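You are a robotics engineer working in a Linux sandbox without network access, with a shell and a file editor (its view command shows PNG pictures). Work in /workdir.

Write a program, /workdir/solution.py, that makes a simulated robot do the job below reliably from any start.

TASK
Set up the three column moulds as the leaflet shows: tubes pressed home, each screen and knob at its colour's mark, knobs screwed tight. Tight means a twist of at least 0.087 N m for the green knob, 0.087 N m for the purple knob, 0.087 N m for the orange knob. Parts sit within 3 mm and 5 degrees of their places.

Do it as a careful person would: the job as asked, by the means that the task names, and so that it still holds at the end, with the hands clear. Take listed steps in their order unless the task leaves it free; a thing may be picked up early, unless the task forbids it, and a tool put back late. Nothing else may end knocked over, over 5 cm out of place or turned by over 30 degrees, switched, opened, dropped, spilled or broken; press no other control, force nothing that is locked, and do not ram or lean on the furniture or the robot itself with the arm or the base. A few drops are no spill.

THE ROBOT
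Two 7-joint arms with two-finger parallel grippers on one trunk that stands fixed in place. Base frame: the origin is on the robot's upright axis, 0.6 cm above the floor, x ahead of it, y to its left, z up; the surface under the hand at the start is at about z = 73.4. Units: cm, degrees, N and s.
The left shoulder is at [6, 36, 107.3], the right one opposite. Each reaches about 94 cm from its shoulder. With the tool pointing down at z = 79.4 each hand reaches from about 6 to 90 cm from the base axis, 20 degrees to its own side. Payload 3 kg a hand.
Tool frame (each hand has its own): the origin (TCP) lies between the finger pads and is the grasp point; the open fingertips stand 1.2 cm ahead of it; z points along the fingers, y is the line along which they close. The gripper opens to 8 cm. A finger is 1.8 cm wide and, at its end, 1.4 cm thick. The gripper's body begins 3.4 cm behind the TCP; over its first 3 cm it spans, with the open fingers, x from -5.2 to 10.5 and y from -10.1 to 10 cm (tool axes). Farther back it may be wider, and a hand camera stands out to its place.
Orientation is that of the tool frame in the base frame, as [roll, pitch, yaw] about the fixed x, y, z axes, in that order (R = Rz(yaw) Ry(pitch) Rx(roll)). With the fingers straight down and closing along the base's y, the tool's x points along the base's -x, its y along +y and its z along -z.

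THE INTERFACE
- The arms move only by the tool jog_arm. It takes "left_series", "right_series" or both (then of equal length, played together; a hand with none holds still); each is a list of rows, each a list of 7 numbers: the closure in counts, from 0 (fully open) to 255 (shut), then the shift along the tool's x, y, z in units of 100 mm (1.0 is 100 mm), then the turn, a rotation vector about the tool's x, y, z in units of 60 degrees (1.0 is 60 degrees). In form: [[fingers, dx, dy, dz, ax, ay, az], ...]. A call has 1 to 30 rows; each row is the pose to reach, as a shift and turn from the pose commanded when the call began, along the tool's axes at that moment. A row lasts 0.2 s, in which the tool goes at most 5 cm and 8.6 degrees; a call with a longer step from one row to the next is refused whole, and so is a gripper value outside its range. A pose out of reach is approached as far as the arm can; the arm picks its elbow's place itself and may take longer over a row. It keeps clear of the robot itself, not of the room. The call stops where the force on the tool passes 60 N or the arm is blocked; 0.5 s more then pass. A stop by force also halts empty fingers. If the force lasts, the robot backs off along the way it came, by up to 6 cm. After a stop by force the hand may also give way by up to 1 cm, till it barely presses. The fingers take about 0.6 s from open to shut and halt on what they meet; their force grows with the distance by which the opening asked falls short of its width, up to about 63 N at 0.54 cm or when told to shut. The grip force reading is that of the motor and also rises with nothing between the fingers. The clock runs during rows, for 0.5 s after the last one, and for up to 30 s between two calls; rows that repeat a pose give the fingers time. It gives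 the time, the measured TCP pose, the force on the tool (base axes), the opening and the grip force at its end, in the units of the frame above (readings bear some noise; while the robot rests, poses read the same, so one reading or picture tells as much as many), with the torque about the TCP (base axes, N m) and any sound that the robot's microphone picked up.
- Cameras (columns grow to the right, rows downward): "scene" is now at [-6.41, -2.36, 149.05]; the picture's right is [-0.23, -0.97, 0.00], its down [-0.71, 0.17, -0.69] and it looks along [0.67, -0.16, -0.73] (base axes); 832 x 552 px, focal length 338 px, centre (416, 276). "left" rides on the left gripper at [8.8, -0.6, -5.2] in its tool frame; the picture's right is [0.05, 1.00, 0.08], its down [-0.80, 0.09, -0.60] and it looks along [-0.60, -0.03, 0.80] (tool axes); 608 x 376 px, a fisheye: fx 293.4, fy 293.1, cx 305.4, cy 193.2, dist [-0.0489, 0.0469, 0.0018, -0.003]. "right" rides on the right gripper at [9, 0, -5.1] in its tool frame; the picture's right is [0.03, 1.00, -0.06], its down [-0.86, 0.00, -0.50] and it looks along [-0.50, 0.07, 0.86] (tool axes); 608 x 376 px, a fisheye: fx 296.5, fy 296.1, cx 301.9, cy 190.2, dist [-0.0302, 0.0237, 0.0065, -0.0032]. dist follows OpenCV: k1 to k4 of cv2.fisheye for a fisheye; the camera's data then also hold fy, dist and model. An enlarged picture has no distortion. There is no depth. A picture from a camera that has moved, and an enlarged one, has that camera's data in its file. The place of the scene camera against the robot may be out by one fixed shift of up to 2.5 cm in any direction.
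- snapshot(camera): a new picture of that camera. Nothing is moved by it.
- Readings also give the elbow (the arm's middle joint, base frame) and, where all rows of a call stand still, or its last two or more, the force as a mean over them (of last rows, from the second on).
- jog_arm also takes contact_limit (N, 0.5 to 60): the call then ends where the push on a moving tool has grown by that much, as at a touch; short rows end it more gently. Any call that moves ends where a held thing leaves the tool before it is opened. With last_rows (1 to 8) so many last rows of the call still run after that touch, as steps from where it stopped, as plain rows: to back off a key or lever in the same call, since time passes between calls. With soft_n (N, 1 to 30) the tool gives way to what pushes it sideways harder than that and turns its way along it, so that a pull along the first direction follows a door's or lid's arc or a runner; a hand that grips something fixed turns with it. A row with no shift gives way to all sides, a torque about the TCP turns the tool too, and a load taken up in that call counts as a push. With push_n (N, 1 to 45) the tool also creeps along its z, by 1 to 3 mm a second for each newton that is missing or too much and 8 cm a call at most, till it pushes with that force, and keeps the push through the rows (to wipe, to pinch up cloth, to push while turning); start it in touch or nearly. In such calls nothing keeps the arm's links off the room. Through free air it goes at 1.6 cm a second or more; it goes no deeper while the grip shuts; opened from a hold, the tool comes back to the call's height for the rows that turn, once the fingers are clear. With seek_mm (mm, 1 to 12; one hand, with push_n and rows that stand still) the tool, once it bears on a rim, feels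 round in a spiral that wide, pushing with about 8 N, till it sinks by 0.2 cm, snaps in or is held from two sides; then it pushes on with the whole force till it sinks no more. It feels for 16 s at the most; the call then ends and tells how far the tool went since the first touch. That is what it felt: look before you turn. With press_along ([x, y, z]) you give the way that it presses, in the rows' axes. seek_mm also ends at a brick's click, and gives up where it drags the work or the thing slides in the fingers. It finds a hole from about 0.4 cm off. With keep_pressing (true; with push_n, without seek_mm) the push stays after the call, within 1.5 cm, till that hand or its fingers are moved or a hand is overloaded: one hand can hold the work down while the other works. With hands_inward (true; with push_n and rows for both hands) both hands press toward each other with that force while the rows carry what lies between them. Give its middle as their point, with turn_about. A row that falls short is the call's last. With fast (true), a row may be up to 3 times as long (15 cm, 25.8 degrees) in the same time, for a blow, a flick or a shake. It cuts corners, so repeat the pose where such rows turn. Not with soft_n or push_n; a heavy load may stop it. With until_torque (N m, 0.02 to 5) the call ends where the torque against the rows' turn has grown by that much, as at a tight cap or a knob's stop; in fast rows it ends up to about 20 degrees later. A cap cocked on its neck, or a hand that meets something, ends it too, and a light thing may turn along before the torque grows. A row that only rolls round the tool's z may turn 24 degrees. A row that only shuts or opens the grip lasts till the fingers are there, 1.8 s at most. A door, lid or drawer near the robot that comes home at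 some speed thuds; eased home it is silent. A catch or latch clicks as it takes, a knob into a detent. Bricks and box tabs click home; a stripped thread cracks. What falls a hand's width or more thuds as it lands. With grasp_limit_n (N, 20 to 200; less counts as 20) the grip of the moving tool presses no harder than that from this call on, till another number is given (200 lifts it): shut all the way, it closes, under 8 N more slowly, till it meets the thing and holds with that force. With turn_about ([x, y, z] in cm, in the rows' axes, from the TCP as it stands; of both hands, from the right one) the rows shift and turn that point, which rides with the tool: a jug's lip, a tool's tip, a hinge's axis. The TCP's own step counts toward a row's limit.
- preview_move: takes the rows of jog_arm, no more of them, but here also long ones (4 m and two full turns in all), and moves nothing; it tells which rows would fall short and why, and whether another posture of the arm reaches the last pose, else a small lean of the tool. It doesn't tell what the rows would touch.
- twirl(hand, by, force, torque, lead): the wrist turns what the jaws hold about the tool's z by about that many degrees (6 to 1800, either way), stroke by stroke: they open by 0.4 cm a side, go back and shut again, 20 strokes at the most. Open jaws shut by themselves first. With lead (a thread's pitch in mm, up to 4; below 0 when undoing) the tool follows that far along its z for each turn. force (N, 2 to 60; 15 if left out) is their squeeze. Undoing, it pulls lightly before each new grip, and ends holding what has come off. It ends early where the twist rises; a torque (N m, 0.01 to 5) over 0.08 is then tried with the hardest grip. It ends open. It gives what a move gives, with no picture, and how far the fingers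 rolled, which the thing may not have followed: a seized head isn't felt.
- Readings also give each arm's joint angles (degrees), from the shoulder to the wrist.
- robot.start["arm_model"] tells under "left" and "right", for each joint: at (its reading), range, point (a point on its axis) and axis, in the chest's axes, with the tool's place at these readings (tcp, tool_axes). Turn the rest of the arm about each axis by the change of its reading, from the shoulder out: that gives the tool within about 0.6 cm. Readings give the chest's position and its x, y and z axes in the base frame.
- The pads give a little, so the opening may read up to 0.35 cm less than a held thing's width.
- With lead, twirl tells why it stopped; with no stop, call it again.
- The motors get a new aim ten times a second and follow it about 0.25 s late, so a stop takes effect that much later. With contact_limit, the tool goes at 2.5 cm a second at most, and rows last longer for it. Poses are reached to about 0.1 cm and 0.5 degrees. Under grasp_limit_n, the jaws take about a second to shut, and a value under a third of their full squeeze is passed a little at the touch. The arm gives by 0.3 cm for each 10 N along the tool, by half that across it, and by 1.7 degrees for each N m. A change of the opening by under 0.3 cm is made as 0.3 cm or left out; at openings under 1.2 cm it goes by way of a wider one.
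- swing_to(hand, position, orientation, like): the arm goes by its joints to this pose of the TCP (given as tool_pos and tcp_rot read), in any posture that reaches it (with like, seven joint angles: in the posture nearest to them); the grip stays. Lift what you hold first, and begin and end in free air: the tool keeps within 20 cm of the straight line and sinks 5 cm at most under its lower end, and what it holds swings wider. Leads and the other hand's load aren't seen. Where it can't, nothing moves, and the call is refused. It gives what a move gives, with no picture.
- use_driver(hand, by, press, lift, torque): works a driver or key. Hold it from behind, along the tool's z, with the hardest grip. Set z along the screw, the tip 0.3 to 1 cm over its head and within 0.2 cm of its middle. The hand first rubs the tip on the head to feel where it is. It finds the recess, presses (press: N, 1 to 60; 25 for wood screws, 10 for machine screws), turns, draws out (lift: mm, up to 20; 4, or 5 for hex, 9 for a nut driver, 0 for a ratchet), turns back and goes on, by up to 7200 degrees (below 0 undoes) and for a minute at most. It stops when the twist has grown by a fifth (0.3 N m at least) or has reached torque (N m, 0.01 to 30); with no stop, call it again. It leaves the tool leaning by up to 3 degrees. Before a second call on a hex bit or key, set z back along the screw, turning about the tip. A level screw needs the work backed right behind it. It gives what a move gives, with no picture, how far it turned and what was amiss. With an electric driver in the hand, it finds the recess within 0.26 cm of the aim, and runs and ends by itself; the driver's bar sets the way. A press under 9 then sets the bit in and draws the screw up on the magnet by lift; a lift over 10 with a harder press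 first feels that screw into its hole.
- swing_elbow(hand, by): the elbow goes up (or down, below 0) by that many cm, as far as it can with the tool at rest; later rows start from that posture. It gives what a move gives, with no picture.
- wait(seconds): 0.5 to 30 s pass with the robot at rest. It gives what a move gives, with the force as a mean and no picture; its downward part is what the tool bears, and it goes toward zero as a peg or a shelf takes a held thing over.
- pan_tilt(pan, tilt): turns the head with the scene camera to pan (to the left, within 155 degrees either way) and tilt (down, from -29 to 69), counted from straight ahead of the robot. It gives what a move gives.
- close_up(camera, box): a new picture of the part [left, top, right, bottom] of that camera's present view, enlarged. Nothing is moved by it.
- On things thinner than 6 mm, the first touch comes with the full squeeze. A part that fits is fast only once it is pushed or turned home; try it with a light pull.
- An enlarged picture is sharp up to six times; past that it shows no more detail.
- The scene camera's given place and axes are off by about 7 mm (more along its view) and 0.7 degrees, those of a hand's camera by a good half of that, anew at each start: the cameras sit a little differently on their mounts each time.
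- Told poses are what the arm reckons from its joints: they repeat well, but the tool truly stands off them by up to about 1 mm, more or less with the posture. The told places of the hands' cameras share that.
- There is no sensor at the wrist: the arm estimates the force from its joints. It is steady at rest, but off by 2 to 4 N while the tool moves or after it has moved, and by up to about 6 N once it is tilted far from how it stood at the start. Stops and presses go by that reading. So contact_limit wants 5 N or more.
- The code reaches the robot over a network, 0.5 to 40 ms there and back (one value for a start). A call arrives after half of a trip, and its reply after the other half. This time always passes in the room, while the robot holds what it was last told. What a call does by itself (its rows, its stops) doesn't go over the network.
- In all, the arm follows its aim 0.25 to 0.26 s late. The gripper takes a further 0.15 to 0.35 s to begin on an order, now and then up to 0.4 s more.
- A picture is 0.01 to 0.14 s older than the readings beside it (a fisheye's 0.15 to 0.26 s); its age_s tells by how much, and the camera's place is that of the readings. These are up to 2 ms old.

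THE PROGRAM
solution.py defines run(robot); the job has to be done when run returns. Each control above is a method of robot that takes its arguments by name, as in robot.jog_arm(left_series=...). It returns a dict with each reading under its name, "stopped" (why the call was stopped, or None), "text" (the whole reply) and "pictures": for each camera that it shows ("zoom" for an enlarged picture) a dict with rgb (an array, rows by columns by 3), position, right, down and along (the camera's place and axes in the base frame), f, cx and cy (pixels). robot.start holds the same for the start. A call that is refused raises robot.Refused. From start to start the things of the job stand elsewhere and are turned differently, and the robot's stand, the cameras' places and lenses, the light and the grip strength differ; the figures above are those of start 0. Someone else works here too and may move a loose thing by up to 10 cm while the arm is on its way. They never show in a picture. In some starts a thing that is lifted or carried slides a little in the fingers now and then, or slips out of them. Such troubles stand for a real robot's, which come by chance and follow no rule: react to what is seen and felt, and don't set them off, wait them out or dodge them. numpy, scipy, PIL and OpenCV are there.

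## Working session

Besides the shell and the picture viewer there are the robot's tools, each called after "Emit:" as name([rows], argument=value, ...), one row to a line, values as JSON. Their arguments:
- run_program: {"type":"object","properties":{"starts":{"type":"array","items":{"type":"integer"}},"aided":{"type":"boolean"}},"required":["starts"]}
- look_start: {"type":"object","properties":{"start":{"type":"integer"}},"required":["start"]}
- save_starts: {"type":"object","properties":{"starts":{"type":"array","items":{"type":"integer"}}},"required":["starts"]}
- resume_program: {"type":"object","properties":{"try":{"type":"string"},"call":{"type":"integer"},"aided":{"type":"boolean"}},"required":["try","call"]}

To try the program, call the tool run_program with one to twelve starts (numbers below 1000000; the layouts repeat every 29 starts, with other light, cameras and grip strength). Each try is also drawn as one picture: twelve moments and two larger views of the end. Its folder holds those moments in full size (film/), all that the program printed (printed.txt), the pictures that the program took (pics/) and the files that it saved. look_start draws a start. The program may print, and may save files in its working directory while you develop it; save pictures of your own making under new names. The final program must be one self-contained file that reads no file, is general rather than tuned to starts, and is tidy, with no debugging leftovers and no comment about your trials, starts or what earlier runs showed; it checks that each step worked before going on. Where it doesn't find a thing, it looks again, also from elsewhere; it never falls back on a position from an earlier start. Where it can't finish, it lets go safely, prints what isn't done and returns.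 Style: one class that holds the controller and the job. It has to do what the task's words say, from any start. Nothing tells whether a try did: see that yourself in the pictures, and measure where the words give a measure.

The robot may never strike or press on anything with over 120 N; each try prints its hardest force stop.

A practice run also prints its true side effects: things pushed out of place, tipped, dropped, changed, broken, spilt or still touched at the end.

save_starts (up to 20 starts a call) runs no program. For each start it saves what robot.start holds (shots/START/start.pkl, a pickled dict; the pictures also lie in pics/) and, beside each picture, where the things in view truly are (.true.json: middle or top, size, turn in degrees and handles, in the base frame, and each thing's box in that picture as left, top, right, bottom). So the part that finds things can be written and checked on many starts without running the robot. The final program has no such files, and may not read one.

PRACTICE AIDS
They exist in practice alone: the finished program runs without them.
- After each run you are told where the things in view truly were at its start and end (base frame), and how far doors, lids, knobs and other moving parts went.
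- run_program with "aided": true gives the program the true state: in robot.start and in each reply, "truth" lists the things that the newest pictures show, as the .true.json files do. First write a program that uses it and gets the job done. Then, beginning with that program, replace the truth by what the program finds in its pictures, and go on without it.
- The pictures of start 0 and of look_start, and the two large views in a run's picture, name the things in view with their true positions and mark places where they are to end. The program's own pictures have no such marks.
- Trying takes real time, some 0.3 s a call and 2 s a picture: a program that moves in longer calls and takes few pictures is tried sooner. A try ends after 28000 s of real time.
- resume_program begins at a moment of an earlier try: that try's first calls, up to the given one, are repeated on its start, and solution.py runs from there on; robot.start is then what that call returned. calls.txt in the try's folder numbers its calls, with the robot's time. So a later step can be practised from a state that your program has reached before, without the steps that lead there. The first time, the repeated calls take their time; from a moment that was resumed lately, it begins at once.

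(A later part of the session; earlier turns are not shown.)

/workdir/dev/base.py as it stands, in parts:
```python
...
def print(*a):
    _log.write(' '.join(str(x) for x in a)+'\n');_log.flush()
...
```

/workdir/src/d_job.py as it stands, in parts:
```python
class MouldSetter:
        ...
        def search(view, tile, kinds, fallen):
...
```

Emit:
run_program(starts=[98,127,156,78,107,93,88,84,73,70,67,106])

```text
start 98: the program ran to its end; ended at 1299 s after 843 calls; force stops 0; side effects: none; picture: runs/049_start98/film.png
truly, at the start (base frame, cm): end cup middle [61.9, -1.4, 75.0], turned -67.0 degrees; green screen middle [57.1, -52.8, 81.9], turned -84.0 degrees; centring guide middle [59.7, -25.6, 74.7], turned -57.0 degrees; end cup middle [70.5, -44.1, 75.0], turned -118.0 degrees; purple screen middle [88.2, -48.5, 81.9], turned -104.0 degrees; centring guide middle [74.1, 2.4, 74.7], turned -63.0 degrees; end cup middle [80.4, -39.3, 75.0], turned -127.0 degrees; orange screen middle [72.3, -51.0, 81.9], turned -132.0 degrees; centring guide middle [61.8, -14.3, 74.7], turned -126.0 degrees; clear tube middle [62.2, 14.9, 79.4], turned -56.0 degrees; green knob middle [69.7, -31.3, 75.0], turned -70.0 degrees; clear tube middle [73.3, 11.0, 79.4], turned -77.0 degrees; purple knob middle [70.9, -14.9, 75.0], turned -71.0 degrees; clear tube middle [91.5, 11.6, 79.4], turned -99.0 degrees; orange knob middle [88.5, -3.6, 75.0], turned -125.0 degrees; cross divider middle [65.8, 57.8, 76.3], turned -90.0 degrees
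truly, at the end (base frame, cm): end cup middle [79.4, -27.9, 76.6], turned -113.0 degrees; green screen middle [79.4, -8.4, 83.9], turned 76.0 degrees; centring guide middle [79.4, -18.1, 87.2], turned -99.0 degrees; end cup middle [79.3, -8.4, 76.6], turned -158.0 degrees; purple screen middle [79.4, -18.0, 83.9], turned 68.0 degrees; centring guide middle [79.3, -8.3, 87.2], turned 150.0 degrees; end cup middle [79.4, -18.1, 76.6], turned -75.0 degrees; orange screen middle [79.5, -27.8, 83.9], turned 9.0 degrees; centring guide middle [79.5, -27.9, 87.2], turned -149.0 degrees; clear tube middle [79.4, -27.9, 81.5], turned -96.0 degrees; green knob middle [79.4, -8.4, 92.3], turned 81.0 degrees; clear tube middle [79.3, -8.4, 81.5], turned 152.0 degrees; purple knob middle [79.4, -18.0, 92.3], turned 112.0 degrees; clear tube middle [79.4, -18.1, 81.5], turned 124.0 degrees; orange knob middle [79.5, -27.8, 92.3], turned 146.0 degrees
The orange knob is tight, with a twist of about 0.24 N m.
The green knob is tight, with a twist of about 0.18 N m.
The purple knob is tight, with a twist of about 0.30 N m.
All three moulds are set up.

start 127: the program ran to its end; ended at 1496 s after 1011 calls; force stops 0; side effects: none; picture: runs/049_start127/film.png
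truly, at the start (base frame, cm): end cup middle [61.9, -1.4, 75.0], turned -67.0 degrees; green screen middle [57.1, -52.8, 81.9], turned -84.0 degrees; centring guide middle [59.7, -25.6, 74.7], turned -57.0 degrees; end cup middle [70.5, -44.1, 75.0], turned -118.0 degrees; purple screen middle [88.2, -48.5, 81.9], turned -104.0 degrees; centring guide middle [74.1, 2.4, 74.7], turned -63.0 degrees; end cup middle [80.4, -39.3, 75.0], turned -127.0 degrees; orange screen middle [72.3, -51.0, 81.9], turned -132.0 degrees; centring guide middle [61.8, -14.3, 74.7], turned -126.0 degrees; clear tube middle [62.2, 14.9, 79.4], turned -56.0 degrees; green knob middle [69.7, -31.3, 75.0], turned -70.0 degrees; clear tube middle [73.3, 11.0, 79.4], turned -77.0 degrees; purple knob middle [70.9, -14.9, 75.0], turned -71.0 degrees; clear tube middle [91.5, 11.6, 79.4], turned -99.0 degrees; orange knob middle [88.5, -3.6, 75.0], turned -125.0 degrees
truly, at the end (base frame, cm): end cup middle [79.2, -18.1, 76.6], turned -114.0 degrees; green screen middle [79.2, -8.3, 83.9], turned 161.0 degrees; centring guide middle [79.3, -27.9, 87.2], turned -71.0 degrees; end cup middle [79.3, -8.3, 76.6], turned -72.0 degrees; purple screen middle [79.2, -18.0, 83.9], turned 72.0 degrees; centring guide middle [79.2, -8.3, 87.2], turned -112.0 degrees; end cup middle [79.3, -27.9, 76.6], turned -93.0 degrees; orange screen middle [79.3, -27.9, 83.9], turned 62.0 degrees; centring guide middle [79.2, -18.1, 87.2], turned -159.0 degrees; clear tube middle [79.3, -8.3, 81.5], turned -67.0 degrees; green knob middle [79.2, -8.3, 92.3], turned 123.0 degrees; clear tube middle [79.2, -18.1, 81.5], turned -127.0 degrees; purple knob middle [79.2, -18.0, 92.3], turned 95.0 degrees;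 clear tube middle [79.3, -27.9, 81.5], turned -138.0 degrees; orange knob middle [79.3, -27.9, 92.3], turned 178.0 degrees
Looking again: the screen slipped out of the fingers.
The orange knob is tight, with a twist of about 0.15 N m.
The green knob is tight, with a twist of about 0.16 N m.
The purple knob is tight, with a twist of about 0.17 N m.
All three moulds are set up.

start 156: the program ran to its end; ended at 1576 s after 1068 calls; force stops 0; side effects: none; picture: runs/049_start156/film.png
truly, at the start (base frame, cm): end cup middle [61.9, -1.4, 75.0], turned -67.0 degrees; green screen middle [57.1, -52.8, 81.9], turned -84.0 degrees; centring guide middle [59.7, -25.6, 74.7], turned -57.0 degrees; end cup middle [70.5, -44.1, 75.0], turned -118.0 degrees; purple screen middle [88.2, -48.5, 81.9], turned -104.0 degrees; centring guide middle [74.1, 2.4, 74.7], turned -63.0 degrees; end cup middle [80.4, -39.3, 75.0], turned -127.0 degrees; orange screen middle [72.3, -51.0, 81.9], turned -132.0 degrees; centring guide middle [61.8, -14.3, 74.7], turned -126.0 degrees; clear tube middle [62.2, 14.9, 79.4], turned -56.0 degrees; green knob middle [69.7, -31.3, 75.0], turned -70.0 degrees; clear tube middle [73.3, 11.0, 79.4], turned -77.0 degrees; purple knob middle [70.9, -14.9, 75.0], turned -71.0 degrees; clear tube middle [91.5, 11.6, 79.4], turned -99.0 degrees; orange knob middle [88.5, -3.6, 75.0], turned -125.0 degrees; cross divider middle [65.8, 57.8, 76.3], turned -90.0 degrees
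truly, at the end (base frame, cm): end cup middle [79.4, -18.1, 76.6], turned -136.0 degrees; green screen middle [79.2, -8.2, 83.9], turned 160.0 degrees; centring guide middle [79.3, -27.8, 87.2], turned 142.0 degrees; end cup middle [79.3, -8.3, 76.6], turned -94.0 degrees; purple screen middle [79.4, -18.0, 83.9], turned 151.0 degrees; centring guide middle [79.2, -8.2, 87.2], turned -152.0 degrees; end cup middle [79.4, -27.9, 76.6], turned 135.0 degrees; orange screen middle [79.3, -27.8, 83.9], turned 103.0 degrees; centring guide middle [79.3, -18.0, 87.2], turned -178.0 degrees; clear tube middle [79.3, -8.3, 81.5], turned -91.0 degrees; green knob middle [79.2, -8.2, 92.3], turned 162.0 degrees; clear tube middle [79.4, -18.1, 81.5], turned -155.0 degrees; purple knob middle [79.4, -18.0, 92.3], turned -163.0 degrees; clear tube middle [79.4, -27.9, 81.5], turned 29.0 degrees; orange knob middle [79.3, -27.8, 92.3], turned -111.0 degrees
Looking again: the knob is not where it was seen.
The orange knob is tight, with a twist of about 0.13 N m.
The green knob is tight, with a twist of about 0.14 N m.
The purple knob is tight, with a twist of about 0.15 N m.
All three moulds are set up.

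start 78: the program ran to its end; ended at 1374 s after 880 calls; force stops 0; side effects: none; picture: runs/049_start78/film.png
truly, at the start (base frame, cm): end cup middle [60.4, -41.9, 76.3], turned -75.0 degrees; green screen middle [70.4, -57.3, 83.6], turned -125.0 degrees; centring guide middle [66.6, -5.7, 75.9], turned -99.0 degrees; end cup middle [81.7, -39.4, 76.3], turned -48.0 degrees; purple screen middle [63.2, -50.4, 83.6], turned -47.0 degrees; centring guide middle [86.6, 0.3, 75.9], turned -90.0 degrees; end cup middle [63.0, 5.2, 76.3], turned -99.0 degrees; orange screen middle [83.9, -52.0, 83.6], turned -80.0 degrees; centring guide middle [70.6, -38.7, 75.9], turned -75.0 degrees; clear tube middle [63.4, 14.8, 81.0], turned -86.0 degrees; green knob middle [57.6, -24.1, 76.2], turned -98.0 degrees; clear tube middle [74.0, 12.3, 81.0], turned -82.0 degrees; purple knob middle [69.1, -32.7, 76.2], turned -116.0 degrees; clear tube middle [79.4, 19.7, 81.0], turned -72.0 degrees; orange knob middle [60.3, -9.4, 76.2], turned -95.0 degrees
truly, at the end (base frame, cm): end cup middle [79.0, -7.7, 78.0], turned -38.0 degrees; green screen middle [79.2, -7.7, 85.8], turned 30.0 degrees; centring guide middle [79.0, -18.1, 89.4], turned -146.0 degrees; end cup middle [79.0, -18.2, 78.0], turned -13.0 degrees; purple screen middle [79.0, -18.1, 85.8], turned 120.0 degrees; centring guide middle [79.0, -28.7, 89.4], turned 28.0 degrees; end cup middle [79.0, -28.8, 78.0], turned 176.0 degrees; orange screen middle [79.1, -28.6, 85.8], turned 93.0 degrees; centring guide middle [79.1, -7.8, 89.4], turned -147.0 degrees; clear tube middle [79.0, -7.7, 83.2], turned -144.0 degrees; green knob middle [79.2, -7.7, 94.8], turned 76.0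 degrees; clear tube middle [79.0, -18.2, 83.2], turned -145.0 degrees; purple knob middle [79.0, -18.1, 94.8], turned 77.0 degrees; clear tube middle [79.0, -28.8, 83.2], turned -155.0 degrees; orange knob middle [79.1, -28.6, 94.8], turned 69.0 degrees
Looking again: the cup is not where it was seen.
The orange knob is tight, with a twist of about 0.23 N m.
The green knob is tight, with a twist of about 0.18 N m.
The purple knob is tight, with a twist of about 0.29 N m.
All three moulds are set up.

start 107: the program ran to its end; ended at 1341 s after 861 calls; force stops 0; side effects: none; picture: runs/049_start107/film.png
truly, at the start (base frame, cm): end cup middle [60.4, -41.9, 76.3], turned -75.0 degrees; green screen middle [70.4, -57.3, 83.6], turned -125.0 degrees; centring guide middle [66.6, -5.7, 75.9], turned -99.0 degrees; end cup middle [81.7, -39.4, 76.3], turned -48.0 degrees; purple screen middle [63.2, -50.4, 83.6], turned -47.0 degrees; centring guide middle [86.6, 0.3, 75.9], turned -90.0 degrees; end cup middle [63.0, 5.2, 76.3], turned -99.0 degrees; orange screen middle [83.9, -52.0, 83.6], turned -80.0 degrees; centring guide middle [70.6, -38.7, 75.9], turned -75.0 degrees; clear tube middle [63.4, 14.8, 81.0], turned -86.0 degrees; green knob middle [57.6, -24.1, 76.2], turned -98.0 degrees; clear tube middle [74.0, 12.3, 81.0], turned -82.0 degrees; purple knob middle [69.1, -32.7, 76.2], turned -116.0 degrees; clear tube middle [79.4, 19.7, 81.0], turned -72.0 degrees; orange knob middle [60.3, -9.4, 76.2], turned -95.0 degrees
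truly, at the end (base frame, cm): end cup middle [79.0, -7.6, 78.0], turned -28.0 degrees; green screen middle [79.0, -7.5, 85.8], turned 33.0 degrees; centring guide middle [78.9, -18.2, 89.4], turned -123.0 degrees; end cup middle [78.9, -18.2, 78.0], turned -80.0 degrees; purple screen middle [78.9, -18.1, 85.8], turned 99.0 degrees; centring guide middle [78.9, -28.6, 89.4], turned 159.0 degrees; end cup middle [78.9, -28.7, 78.0], turned 175.0 degrees; orange screen middle [78.9, -28.6, 85.8], turned 96.0 degrees; centring guide middle [79.0, -7.5, 89.4], turned -129.0 degrees; clear tube middle [79.0, -7.6, 83.2], turned -129.0 degrees; green knob middle [79.0, -7.5, 94.8], turned 78.0 degrees; clear tube middle [78.9, -18.2, 83.2], turned -112.0 degrees; purple knob middle [78.9, -18.1, 94.8], turned 47.0 degrees; clear tube middle [78.9, -28.7, 83.2], turned -133.0 degrees; orange knob middle [78.9, -28.6, 94.8], turned 70.0 degrees; cross divider middle [66.3, 57.7, 77.3], turned -90.0 degrees
The orange knob is tight, with a twist of about 0.29 N m.
Looking again: the knob is not where it was seen.
The purple knob is tight, with a twist of about 0.27 N m.
The green knob is tight, with a twist of about 0.26 N m.
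All three moulds are set up.

start 93: the program ran to its end; ended at 1558 s after 1005 calls; force stops 0; side effects: none; picture: runs/049_start93/film.png
truly, at the start (base frame, cm): end cup middle [63.2, 7.4, 75.9], turned -114.0 degrees; green screen middle [70.6, -49.9, 82.3], turned -66.0 degrees; centring guide middle [66.9, -18.7, 75.6], turned -76.0 degrees; end cup middle [72.6, 7.1, 75.9], turned -68.0 degrees; purple screen middle [84.2, -51.1, 82.3], turned -109.0 degrees; centring guide middle [67.0, -28.5, 75.6], turned -97.0 degrees; end cup middle [80.5, 4.9, 75.9], turned -84.0 degrees; orange screen middle [61.6, -49.3, 82.3], turned -101.0 degrees; centring guide middle [81.0, -40.3, 75.6], turned -83.0 degrees; clear tube middle [74.4, 25.4, 80.0], turned -84.0 degrees; green knob middle [62.1, -24.0, 75.8], turned -116.0 degrees; clear tube middle [60.3, 15.5, 80.0], turned -101.0 degrees; purple knob middle [65.4, -40.4, 75.8], turned -88.0 degrees; clear tube middle [93.5, 10.8, 80.0], turned -76.0 degrees; orange knob middle [77.9, -34.0, 75.8], turned -63.0 degrees
truly, at the end (base frame, cm): end cup middle [81.6, -14.0, 77.4], turned 159.0 degrees; green screen middle [81.4, -4.6, 84.3], turned -1.0 degrees; centring guide middle [81.8, -23.2, 87.4], turned -102.0 degrees; end cup middle [81.7, -23.3, 77.4], turned -84.0 degrees; purple screen middle [81.6, -13.9, 84.3], turned 175.0 degrees; centring guide middle [81.6, -13.9, 87.4], turned -83.0 degrees; end cup middle [81.4, -4.7, 77.4], turned -89.0 degrees; orange screen middle [81.7, -23.2, 84.3], turned -170.0 degrees; centring guide middle [81.4, -4.6, 87.4], turned -107.0 degrees; clear tube middle [81.4, -4.7, 82.0], turned -129.0 degrees; green knob middle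 [81.4, -4.6, 92.2], turned 172.0 degrees; clear tube middle [81.7, -23.3, 82.0], turned -170.0 degrees; purple knob middle [81.6, -13.9, 92.2], turned 69.0 degrees; clear tube middle [81.6, -14.0, 82.0], turned 142.0 degrees; orange knob middle [81.7, -23.2, 92.2], turned 69.0 degrees
Looking again: the tube slipped out of the fingers.
The orange knob is tight, with a twist of about 0.25 N m.
The purple knob is tight, with a twist of about 0.18 N m.
The green knob is tight, with a twist of about 0.27 N m.
All three moulds are set up.

start 88: the program ran to its end; ended at 1572 s after 1057 calls; force stops 0; side effects: none; picture: runs/049_start88/film.png
truly, at the start (base frame, cm): end cup middle [62.9, 4.6, 75.0], turned -106.0 degrees; green screen middle [79.5, -43.7, 81.5], turned -117.0 degrees; centring guide middle [67.4, -26.6, 74.7], turned -63.0 degrees; end cup middle [85.0, -32.3, 75.0], turned -96.0 degrees; purple screen middle [75.0, -52.9, 81.5], turned -85.0 degrees; centring guide middle [74.4, -39.2, 74.7], turned -81.0 degrees; end cup middle [74.5, 4.4, 75.0], turned -90.0 degrees; orange screen middle [95.2, -41.7, 81.5], turned -39.0 degrees; centring guide middle [81.8, 5.1, 74.7], turned -86.0 degrees; clear tube middle [62.9, 19.6, 79.2], turned -73.0 degrees; green knob middle [66.0, -18.7, 75.0], turned -113.0 degrees; clear tube middle [65.3, 13.7, 79.2], turned -98.0 degrees; purple knob middle [63.0, -10.9, 75.0], turned -69.0 degrees; clear tube middle [81.6, 14.9, 79.2], turned -124.0 degrees; orange knob middle [71.6, -6.7, 75.0], turned -129.0 degrees
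truly, at the end (base frame, cm): end cup middle [82.8, -23.9, 76.5], turned -179.0 degrees; green screen middle [81.9, -5.1, 83.5], turned -5.0 degrees; centring guide middle [82.3, -14.6, 86.6], turned 71.0 degrees; end cup middle [82.3, -14.6, 76.5], turned 44.0 degrees; purple screen middle [82.3, -14.6, 83.5], turned 26.0 degrees; centring guide middle [82.7, -23.9, 86.6], turned -102.0 degrees; end cup middle [81.9, -5.2, 76.5], turned -111.0 degrees; orange screen middle [82.7, -23.9, 83.5], turned 13.0 degrees; centring guide middle [81.9, -5.1, 86.6], turned -161.0 degrees; clear tube middle [82.3, -14.6, 81.2], turned -22.0 degrees; green knob middle [81.9, -5.1, 91.4], turned 97.0 degrees; clear tube middle [82.8, -23.9, 81.2], turned 169.0 degrees; purple knob middle [82.3, -14.6, 91.4], turned 109.0 degrees; clear tube middle [81.9, -5.2, 81.2], turned 153.0 degrees; orange knob middle [82.7, -23.9, 91.4], turned 13.0 degrees
The orange knob is tight, with a twist of about 0.19 N m.
The purple knob is tight, with a twist of about 0.17 N m.
The green knob is tight, with a twist of about 0.18 N m.
All three moulds are set up.

start 84: the program ran to its end; ended at 1508 s after 986 calls; force stops 0; side effects: none; picture: runs/049_start84/film.png
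truly, at the start (base frame, cm): end cup middle [61.5, 10.2, 74.7], turned -82.0 degrees; green screen middle [82.4, -41.9, 81.6], turned -66.0 degrees; centring guide middle [87.7, 14.6, 74.4], turned -119.0 degrees; end cup middle [71.3, 6.6, 74.7], turned -98.0 degrees; purple screen middle [73.7, -45.9, 81.6], turned -96.0 degrees; centring guide middle [79.8, -34.5, 74.4], turned -76.0 degrees; end cup middle [86.1, -29.7, 74.7], turned -108.0 degrees; orange screen middle [65.1, -51.1, 81.6], turned -121.0 degrees; centring guide middle [65.6, -35.5, 74.4], turned -78.0 degrees; clear tube middle [57.8, 20.2, 79.1], turned -44.0 degrees; green knob middle [58.6, -10.2, 74.7], turned -78.0 degrees; clear tube middle [69.4, 22.1, 79.1], turned -86.0 degrees; purple knob middle [70.0, -0.5, 74.7], turned -119.0 degrees; clear tube middle [83.6, 26.5, 79.1], turned -118.0 degrees; orange knob middle [67.8, -22.1, 74.7], turned -115.0 degrees
truly, at the end (base frame, cm): end cup middle [80.6, -11.4, 76.3], turned -152.0 degrees; green screen middle [79.7, -1.4, 83.7], turned 89.0 degrees; centring guide middle [79.7, -1.4, 87.1], turned -157.0 degrees; end cup middle [79.7, -1.5, 76.3], turned -25.0 degrees; purple screen middle [80.6, -11.3, 83.7], turned 62.0 degrees; centring guide middle [80.6, -11.3, 87.1], turned -76.0 degrees; end cup middle [81.5, -21.4, 76.3], turned -44.0 degrees; orange screen middle [81.4, -21.3, 83.7], turned 13.0 degrees; centring guide middle [81.4, -21.3, 87.1], turned -64.0 degrees; clear tube middle [81.5, -21.4, 81.2], turned -86.0 degrees; green knob middle [79.7, -1.4, 92.2], turned 111.0 degrees; clear tube middle [79.7, -1.5, 81.2], turned -112.0 degrees; purple knob middle [80.6, -11.3, 92.2], turned 103.0 degrees; clear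 tube middle [80.6, -11.4, 81.2], turned -166.0 degrees; orange knob middle [81.4, -21.3, 92.2], turned 43.0 degrees; cross divider middle [61.5, 63.1, 75.8], turned -85.0 degrees
The orange knob is tight, with a twist of about 0.17 N m.
The purple knob is tight, with a twist of about 0.22 N m.
The green knob is tight, with a twist of about 0.19 N m.
All three moulds are set up.

start 73: the program ran to its end; ended at 1649 s after 1055 calls; force stops 0; side effects: none; picture: runs/049_start73/film.png
truly, at the start (base frame, cm): end cup middle [63.9, 5.6, 76.1], turned -68.0 degrees; green screen middle [66.9, -55.6, 82.6], turned -95.0 degrees; centring guide middle [57.4, -30.0, 75.8], turned -122.0 degrees; end cup middle [74.8, 1.5, 76.1], turned -103.0 degrees; purple screen middle [89.6, -41.1, 82.6], turned -140.0 degrees; centring guide middle [86.8, 2.6, 75.8], turned -145.0 degrees; end cup middle [70.2, -44.5, 76.1], turned -68.0 degrees; orange screen middle [60.6, -52.1, 82.6], turned -122.0 degrees; centring guide middle [82.1, -41.5, 75.8], turned -83.0 degrees; clear tube middle [63.2, 18.7, 80.2], turned -92.0 degrees; green knob middle [66.9, -21.3, 76.0], turned -91.0 degrees; clear tube middle [71.8, 22.6, 80.2], turned -128.0 degrees; purple knob middle [56.0, -22.8, 76.0], turned -119.0 degrees; clear tube middle [81.4, 19.3, 80.2], turned -90.0 degrees; orange knob middle [63.2, -16.9, 76.0], turned -90.0 degrees
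truly, at the end (base frame, cm): end cup middle [78.7, -8.4, 77.6], turned 136.0 degrees; green screen middle [78.7, -8.4, 84.5], turned -42.0 degrees; centring guide middle [78.2, -17.8, 87.7], turned 113.0 degrees; end cup middle [78.0, -27.1, 77.6], turned -110.0 degrees; purple screen middle [78.2, -17.8, 84.5], turned -89.0 degrees; centring guide middle [78.6, -8.4, 87.7], turned -173.0 degrees; end cup middle [78.3, -17.8, 77.6], turned -68.0 degrees; orange screen middle [77.9, -27.1, 84.5], turned -5.0 degrees; centring guide middle [77.9, -27.1, 87.7], turned 24.0 degrees; clear tube middle [78.7, -8.4, 82.2], turned 141.0 degrees; green knob middle [78.7, -8.4, 92.5], turned 58.0 degrees; clear tube middle [78.3, -17.8, 82.2], turned 52.0 degrees; purple knob middle [78.2, -17.8, 92.5], turned 18.0 degrees; clear tube middle [78.0, -27.1, 82.2], turned -92.0 degrees; orange knob middle [77.9, -27.1, 92.5], turned 134.0 degrees
Looking again: the cup slipped out of the fingers.
Looking again: the cup is not where it was seen.
Looking again: there is no clear way to take a tube.
Looking again: the screen slipped out of the fingers.
Looking again: the screen slipped out of the fingers.
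The purple knob is tight, with a twist of about 0.17 N m.
The orange knob is tight, with a twist of about 0.16 N m.
The green knob is tight, with a twist of about 0.17 N m.
All three moulds are set up.

start 70: the program ran to its end; ended at 1429 s after 932 calls; force stops 0; side effects: none; picture: runs/049_start70/film.png
truly, at the start (base frame, cm): end cup middle [58.7, 4.9, 75.4], turned -63.0 degrees; green screen middle [81.3, 16.8, 81.8], turned -115.0 degrees; centring guide middle [62.2, -30.7, 75.1], turned -88.0 degrees; end cup middle [68.0, 7.0, 75.4], turned -67.0 degrees; purple screen middle [71.8, 20.5, 81.8], turned -81.0 degrees; centring guide middle [72.3, -38.5, 75.1], turned -39.0 degrees; end cup middle [77.3, 6.7, 75.4], turned -89.0 degrees; orange screen middle [58.3, 22.4, 81.8], turned -104.0 degrees; centring guide middle [81.7, -35.5, 75.1], turned -119.0 degrees; clear tube middle [64.4, -44.8, 79.5], turned -93.0 degrees; green knob middle [68.2, -4.4, 75.4], turned -104.0 degrees; clear tube middle [89.0, -40.6, 79.5], turned -89.0 degrees; purple knob middle [63.1, -18.0, 75.4], turned -67.0 degrees; clear tube middle [77.2, -47.4, 79.5], turned -105.0 degrees; orange knob middle [68.0, -13.0, 75.4], turned -108.0 degrees
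truly, at the end (base frame, cm): end cup middle [81.0, -23.5, 76.9], turned -98.0 degrees; green screen middle [80.5, -5.0, 83.8], turned 44.0 degrees; centring guide middle [80.9, -23.6, 86.9], turned -89.0 degrees; end cup middle [80.7, -14.3, 76.9], turned -100.0 degrees; purple screen middle [80.6, -14.2, 83.8], turned 63.0 degrees; centring guide middle [80.6, -14.2, 86.9], turned -31.0 degrees; end cup middle [80.5, -5.0, 76.9], turned -166.0 degrees; orange screen middle [80.9, -23.5, 83.8], turned -11.0 degrees; centring guide middle [80.5, -5.0, 86.9], turned -151.0 degrees; clear tube middle [80.7, -14.3, 81.5], turned -98.0 degrees; green knob middle [80.5, -5.0, 91.6], turned 69.0 degrees; clear tube middle [80.5, -5.0, 81.5], turned -129.0 degrees; purple knob middle [80.6, -14.2, 91.6], turned 77.0 degrees; clear tube middle [81.0, -23.5, 81.5], turned -111.0 degrees; orange knob middle [80.9, -23.5, 91.6], turned 14.0 degrees; cross divider middle [65.7, 61.3, 76.8], turned -89.0 degrees
The purple knob is tight, with a twist of about 0.22 N m.
The orange knob is tight, with a twist of about 0.20 N m.
The green knob is tight, with a twist of about 0.18 N m.
All three moulds are set up.

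start 67: the program ran to its end; ended at 1556 s after 1038 calls; force stops 0; side effects: none; picture: runs/049_start67/film.png
truly, at the start (base frame, cm): end cup middle [62.0, -38.8, 74.7], turned -108.0 degrees; green screen middle [72.9, -55.2, 81.7], turned -115.0 degrees; centring guide middle [59.0, -27.3, 74.4], turned -107.0 degrees; end cup middle [71.9, -46.0, 74.7], turned -94.0 degrees; purple screen middle [87.0, -52.7, 81.7], turned -95.0 degrees; centring guide middle [81.1, -41.5, 74.4], turned -127.0 degrees; end cup middle [67.5, -9.7, 74.7], turned -98.0 degrees; orange screen middle [63.6, -57.1, 81.7], turned -45.0 degrees; centring guide middle [82.6, 3.9, 74.4], turned -86.0 degrees; clear tube middle [61.4, 13.0, 79.2], turned -147.0 degrees; green knob middle [65.4, -0.3, 74.7], turned -86.0 degrees; clear tube middle [76.9, 20.0, 79.2], turned -91.0 degrees; purple knob middle [74.3, 5.2, 74.7], turned -125.0 degrees; clear tube middle [82.4, 15.7, 79.2], turned -82.0 degrees; orange knob middle [59.6, -19.5, 74.7], turned -108.0 degrees
truly, at the end (base frame, cm): end cup middle [79.8, -17.7, 76.3], turned -116.0 degrees; green screen middle [80.1, -7.6, 83.8], turned 142.0 degrees; centring guide middle [79.7, -17.7, 87.2], turned -133.0 degrees; end cup middle [80.1, -7.7, 76.3], turned -35.0 degrees; purple screen middle [79.8, -17.7, 83.8], turned -164.0 degrees; centring guide middle [79.4, -27.8, 87.2], turned -160.0 degrees; end cup middle [79.5, -27.8, 76.3], turned -129.0 degrees; orange screen middle [79.4, -27.8, 83.8], turned -132.0 degrees; centring guide middle [80.1, -7.6, 87.2], turned -58.0 degrees; clear tube middle [79.5, -27.8, 81.3], turned 155.0 degrees; green knob middle [80.1, -7.6, 92.3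], turned 68.0 degrees; clear tube middle [80.1, -7.7, 81.3], turned -125.0 degrees; purple knob middle [79.8, -17.7, 92.3], turned 24.0 degrees; clear tube middle [79.8, -17.7, 81.3], turned -133.0 degrees; orange knob middle [79.4, -27.8, 92.3], turned 67.0 degrees
The orange knob is tight, with a twist of about 0.16 N m.
The green knob is tight, with a twist of about 0.16 N m.
The purple knob is tight, with a twist of about 0.17 N m.
All three moulds are set up.

start 106: the program ran to its end; ended at 1420 s after 909 calls; force stops 0; side effects: none; picture: runs/049_start106/film.png
truly, at the start (base frame, cm): end cup middle [75.8, 7.5, 75.2], turned -85.0 degrees; green screen middle [71.7, -52.8, 81.7], turned -79.0 degrees; centring guide middle [64.8, 2.9, 74.9], turned -113.0 degrees; end cup middle [67.9, -30.8, 75.2], turned -106.0 degrees; purple screen middle [56.8, -50.3, 81.7], turned -125.0 degrees; centring guide middle [67.8, -42.4, 74.9], turned -105.0 degrees; end cup middle [84.3, 7.3, 75.2], turned -84.0 degrees; orange screen middle [90.5, -42.5, 81.7], turned -105.0 degrees; centring guide middle [81.6, -39.0, 74.9], turned -114.0 degrees; clear tube middle [60.3, 16.1, 79.4], turned -75.0 degrees; green knob middle [61.3, -27.3, 75.1], turned -104.0 degrees; clear tube middle [72.8, 16.2, 79.4], turned -108.0 degrees; purple knob middle [56.0, -20.9, 75.1], turned -78.0 degrees; clear tube middle [79.0, 22.2, 79.4], turned -122.0 degrees; orange knob middle [64.1, -21.2, 75.1], turned -60.0 degrees
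truly, at the end (base frame, cm): end cup middle [80.5, -27.3, 76.7], turned 44.0 degrees; green screen middle [80.9, -8.4, 83.7], turned 35.0 degrees; centring guide middle [80.6, -27.2, 86.9], turned 44.0 degrees; end cup middle [80.7, -17.9, 76.7], turned -123.0 degrees; purple screen middle [80.7, -17.9, 83.7], turned -51.0 degrees; centring guide middle [80.6, -17.9, 86.9], turned -104.0 degrees; end cup middle [80.9, -8.5, 76.7], turned 35.0 degrees; orange screen middle [80.6, -27.2, 83.7], turned -45.0 degrees; centring guide middle [80.9, -8.5, 86.9], turned 53.0 degrees; clear tube middle [80.7, -17.9, 81.4], turned -126.0 degrees; green knob middle [80.9, -8.4, 91.7], turned 86.0 degrees; clear tube middle [80.5, -27.3, 81.4], turned 36.0 degrees; purple knob middle [80.7, -17.9, 91.7], turned 64.0 degrees; clear tube middle [80.9, -8.5, 81.4], turned 29.0 degrees; orange knob middle [80.6, -27.2, 91.7], turned 75.0 degrees
The orange knob is tight, with a twist of about 0.17 N m.
The purple knob is tight, with a twist of about 0.19 N m.
The green knob is tight, with a twist of about 0.20 N m.
All three moulds are set up.
```

```bash
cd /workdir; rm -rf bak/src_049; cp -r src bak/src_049
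grep -H "gripped [0-9]" runs/049_*/log.txt | python3 -c "
import sys,re
n=0
for l in sys.stdin:
    m=re.search(r'F \[(.*?)\]',l)
    if not m: continue
    n+=1;F=[float(x) for x in m.group(1).split(',')]
    if abs(F[2])>4.5 or (F[0]**2+F[1]**2)**.5>7: print(l[:170].rstrip())
print(n)
"; grep -H "MOVE.*room -" runs/049_*/log.txt | cut -c1-190; grep -H "early touch" runs/049_*/log.txt | cut -c1-130 | head -20;  grep -H "sought\|thud\|crack" runs/049_*/log.txt | cut -c1-130 | head; grep "MOVE\|SETBACK\|SURVEY" runs/049_start73/log.txt | cut -c1-330 | head -22
```

```text
runs/049_start156/log.txt:[840 1278]    gripped 2.66 [70.91, -14.82, 75.79] F [2.0, 2.0, 4.7] M [-0.05, 0.29, -0.1] gap 2.63 q [24, 47, -6, 102, -2, 20, 27]
207
runs/049_start107/log.txt:[52 69] MOVE guide None right -> table cost 21.4 room -0.25 [85.93  0.19 76.69] tilt 35 roll -167 => [57.3  -2.28 76.69] tilt 35 roll -68
runs/049_start127/log.txt:[53 72] MOVE knob orange right -> table cost 23.0 room -0.29 [87.95 -3.66 76.02] tilt 35 roll -168 => [ 69.04 -64.39  76.03] tilt 35 roll 48
runs/049_start156/log.txt:[53 79] MOVE knob orange right -> table cost 23.4 room -0.29 [87.92 -3.58 76.1 ] tilt 35 roll -168 => [ 66.85 -63.83  76.11] tilt 35 roll 36
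runs/049_start78/log.txt:[53 71] MOVE guide None right -> table cost 21.4 room -0.33 [85.95 -0.01 76.62] tilt 30 roll -180 => [ 65.2  -16.98  76.63] tilt 30 roll 12
runs/049_start98/log.txt:[53 72] MOVE knob orange right -> table cost 23.2 room -0.29 [87.94 -3.65 76.07] tilt 35 roll -168 => [ 66.73 -64.18  76.07] tilt 35 roll 31
runs/049_start88/log.txt:[199 324]    early touch 0.27 [81.86, -5.34, 85.47] F [-0.6, 0.4, 1.2] M [-0.05, 0.16, -0.12] gap 4.6 q [
runs/049_start88/log.txt:[200 325]    early touch 0.27 [81.85, -5.34, 85.47] F [0.0, 1.0, -0.8] M [-0.3, 0.07, -0.14] gap 4.6 q [2
[53 71] SURVEY missing set()  cup [64.   5.6] 0.91;  cup [75.   1.5] 0.91;  cup [ 70.3 -44.5] 0.82;  tube [81.6 19.3] 0.76;  tube [ 94.5 -26.6] 0.75 FALLEN [ 0.12  0.99 -0.  ];  tube [100.5 -27.4] 0.74 FALLEN [ 0.12  0.99 -0.  ]; green screen [ 67.  -55.6] 0.78;  guide [86.8  2.6] 0.90;  guide [ 82.  -41.4] 0.85;  guide [ 57.4 -
[53 71] MOVE guide None left -> table cost 13.8 room 0.49 [86.21  2.94 76.67] tilt 30 roll 191 => [65.75 -7.76 76.67] tilt 30 roll 81
[74 124] MOVE cup None right -> green cost 0.0 room 2.35 [64.01  5.6  77.17] tilt 0 roll -15 => [78.67 -8.5  78.8 ] tilt 0 roll -15
[84 157] SETBACK the cup slipped out of the fingers
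[103 169] SURVEY missing set()  cup [75.   1.5] 0.90;  cup [63.9  5.9] 0.88;  cup [ 70.3 -44.5] 0.83;  tube [63.4 18.7] 0.66;  tube [ 93.9 -26.5] 0.66 FALLEN [ 0.12  0.99 -0.  ];  tube [81.6 19.4] 0.57; green screen [ 67.  -55.6] 0.77;  guide [65.8 -7.8] 0.87;  guide [ 82.  -41.4] 0.86;  guide [ 57.4 -30. ] 0.85; green knob [ 66
[103 169] MOVE cup None right -> green cost 0.4 room 2.35 [63.9   5.87 77.17] tilt 0 roll -38 => [78.67 -8.5  78.8 ] tilt 0 roll -8
[123 223] MOVE cup None right -> orange cost 0.4 room 1.09 [74.96  1.54 77.17] tilt 0 roll -38 => [ 77.98 -27.14  78.8 ] tilt 0 roll -15
[143 258] MOVE cup None right -> purple cost 0.6 room 0.91 [ 70.27 -44.47  77.16] tilt 0 roll -23 => [ 78.32 -17.82  78.8 ] tilt 0 roll -15
[146 266] SETBACK the cup is not where it was seen
[160 276] SURVEY missing set()  tube [81.6 19.3] 0.74;  tube [63.4 18.7] 0.67;  tube [ 93.9 -26.5] 0.67 FALLEN [ 0.12  0.99 -0.  ]; green screen [ 67.  -55.6] 0.77;  guide [65.8 -7.8] 0.86;  guide [ 82.  -41.4] 0.86;  guide [ 57.4 -30. ] 0.83; green knob [ 66.9 -21.3] 0.89;  cup [ 62.9 -45.6] 0.80; purple screen [ 89.8 -41.2] 0.
[160 276] MOVE cup None right -> purple cost 3.9 room 0.68 [ 62.89 -45.59  77.17] tilt 6 roll 68 => [ 78.32 -17.82  78.8 ] tilt 6 roll -40
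[178 326] MOVE tube None right -> green cost 0.6 room 0.89 [63.42 18.65 84.35] tilt 0 roll -15 => [78.67 -8.5  86.35] tilt 0 roll -15
[209 381] MOVE tube None left -> table cost 3.0 room 2.71 [81.62 19.28 84.34] tilt 0 roll 15 => [68.52  5.1  84.39] tilt 0 roll 15
[230 421] MOVE tube None right -> orange cost 0.0 room 2.87 [68.51  4.93 84.38] tilt 0 roll -15 => [ 77.98 -27.14  86.35] tilt 0 roll -15
[261 473] SETBACK there is no clear way to take a tube
[273 486] SURVEY missing set() green screen [ 67.  -55.5] 0.77;  guide [65.8 -7.8] 0.88;  guide [ 82.  -41.4] 0.86;  guide [ 57.4 -30. ] 0.85; green knob [ 66.9 -21.3] 0.87;  tube [72.  22.6] 0.60; purple screen [ 89.8 -41.2] 0.62; purple knob [ 56.1 -22.8] 0.85; orange screen [ 60.7 -52.1] 0.72; orange knob [ 63.2 -17. ] 0.89
[273 486] MOVE tube None left -> table cost 3.5 room 3.40 [72.04 22.6  84.34] tilt 0 roll 15 => [68.52  5.1  84.39] tilt 0 roll 38
[293 524] MOVE tube None right -> purple cost 0.3 room 2.91 [68.54  5.03 84.4 ] tilt 0 roll -15 => [ 78.32 -17.82  86.35] tilt 0 roll -15
[325 575] MOVE screen orange right -> orange cost 0.0 room 2.51 [ 60.69 -52.08  88.77] tilt 0 roll -15 => [ 77.98 -27.14  90.69] tilt 0 roll -15
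[332 590] SETBACK the screen slipped out of the fingers
[351 598] SURVEY missing set() green screen [ 67.  -55.6] 0.77;  guide [65.8 -7.8] 0.86;  guide [ 82.  -41.4] 0.86;  guide [ 57.4 -30. ] 0.85; green knob [ 66.9 -21.3] 0.88; purple screen [ 89.8 -41.2] 0.62; purple knob [ 56.1 -22.8] 0.87; orange screen [ 60.7 -52. ] 0.73; orange knob [ 63.2 -17. ] 0.89
[351 598] MOVE screen orange right -> orange cost 0.3 room 2.51 [ 60.72 -52.02  88.77] tilt 0 roll -0 => [ 77.98 -27.14  90.69] tilt 0 roll -15
```

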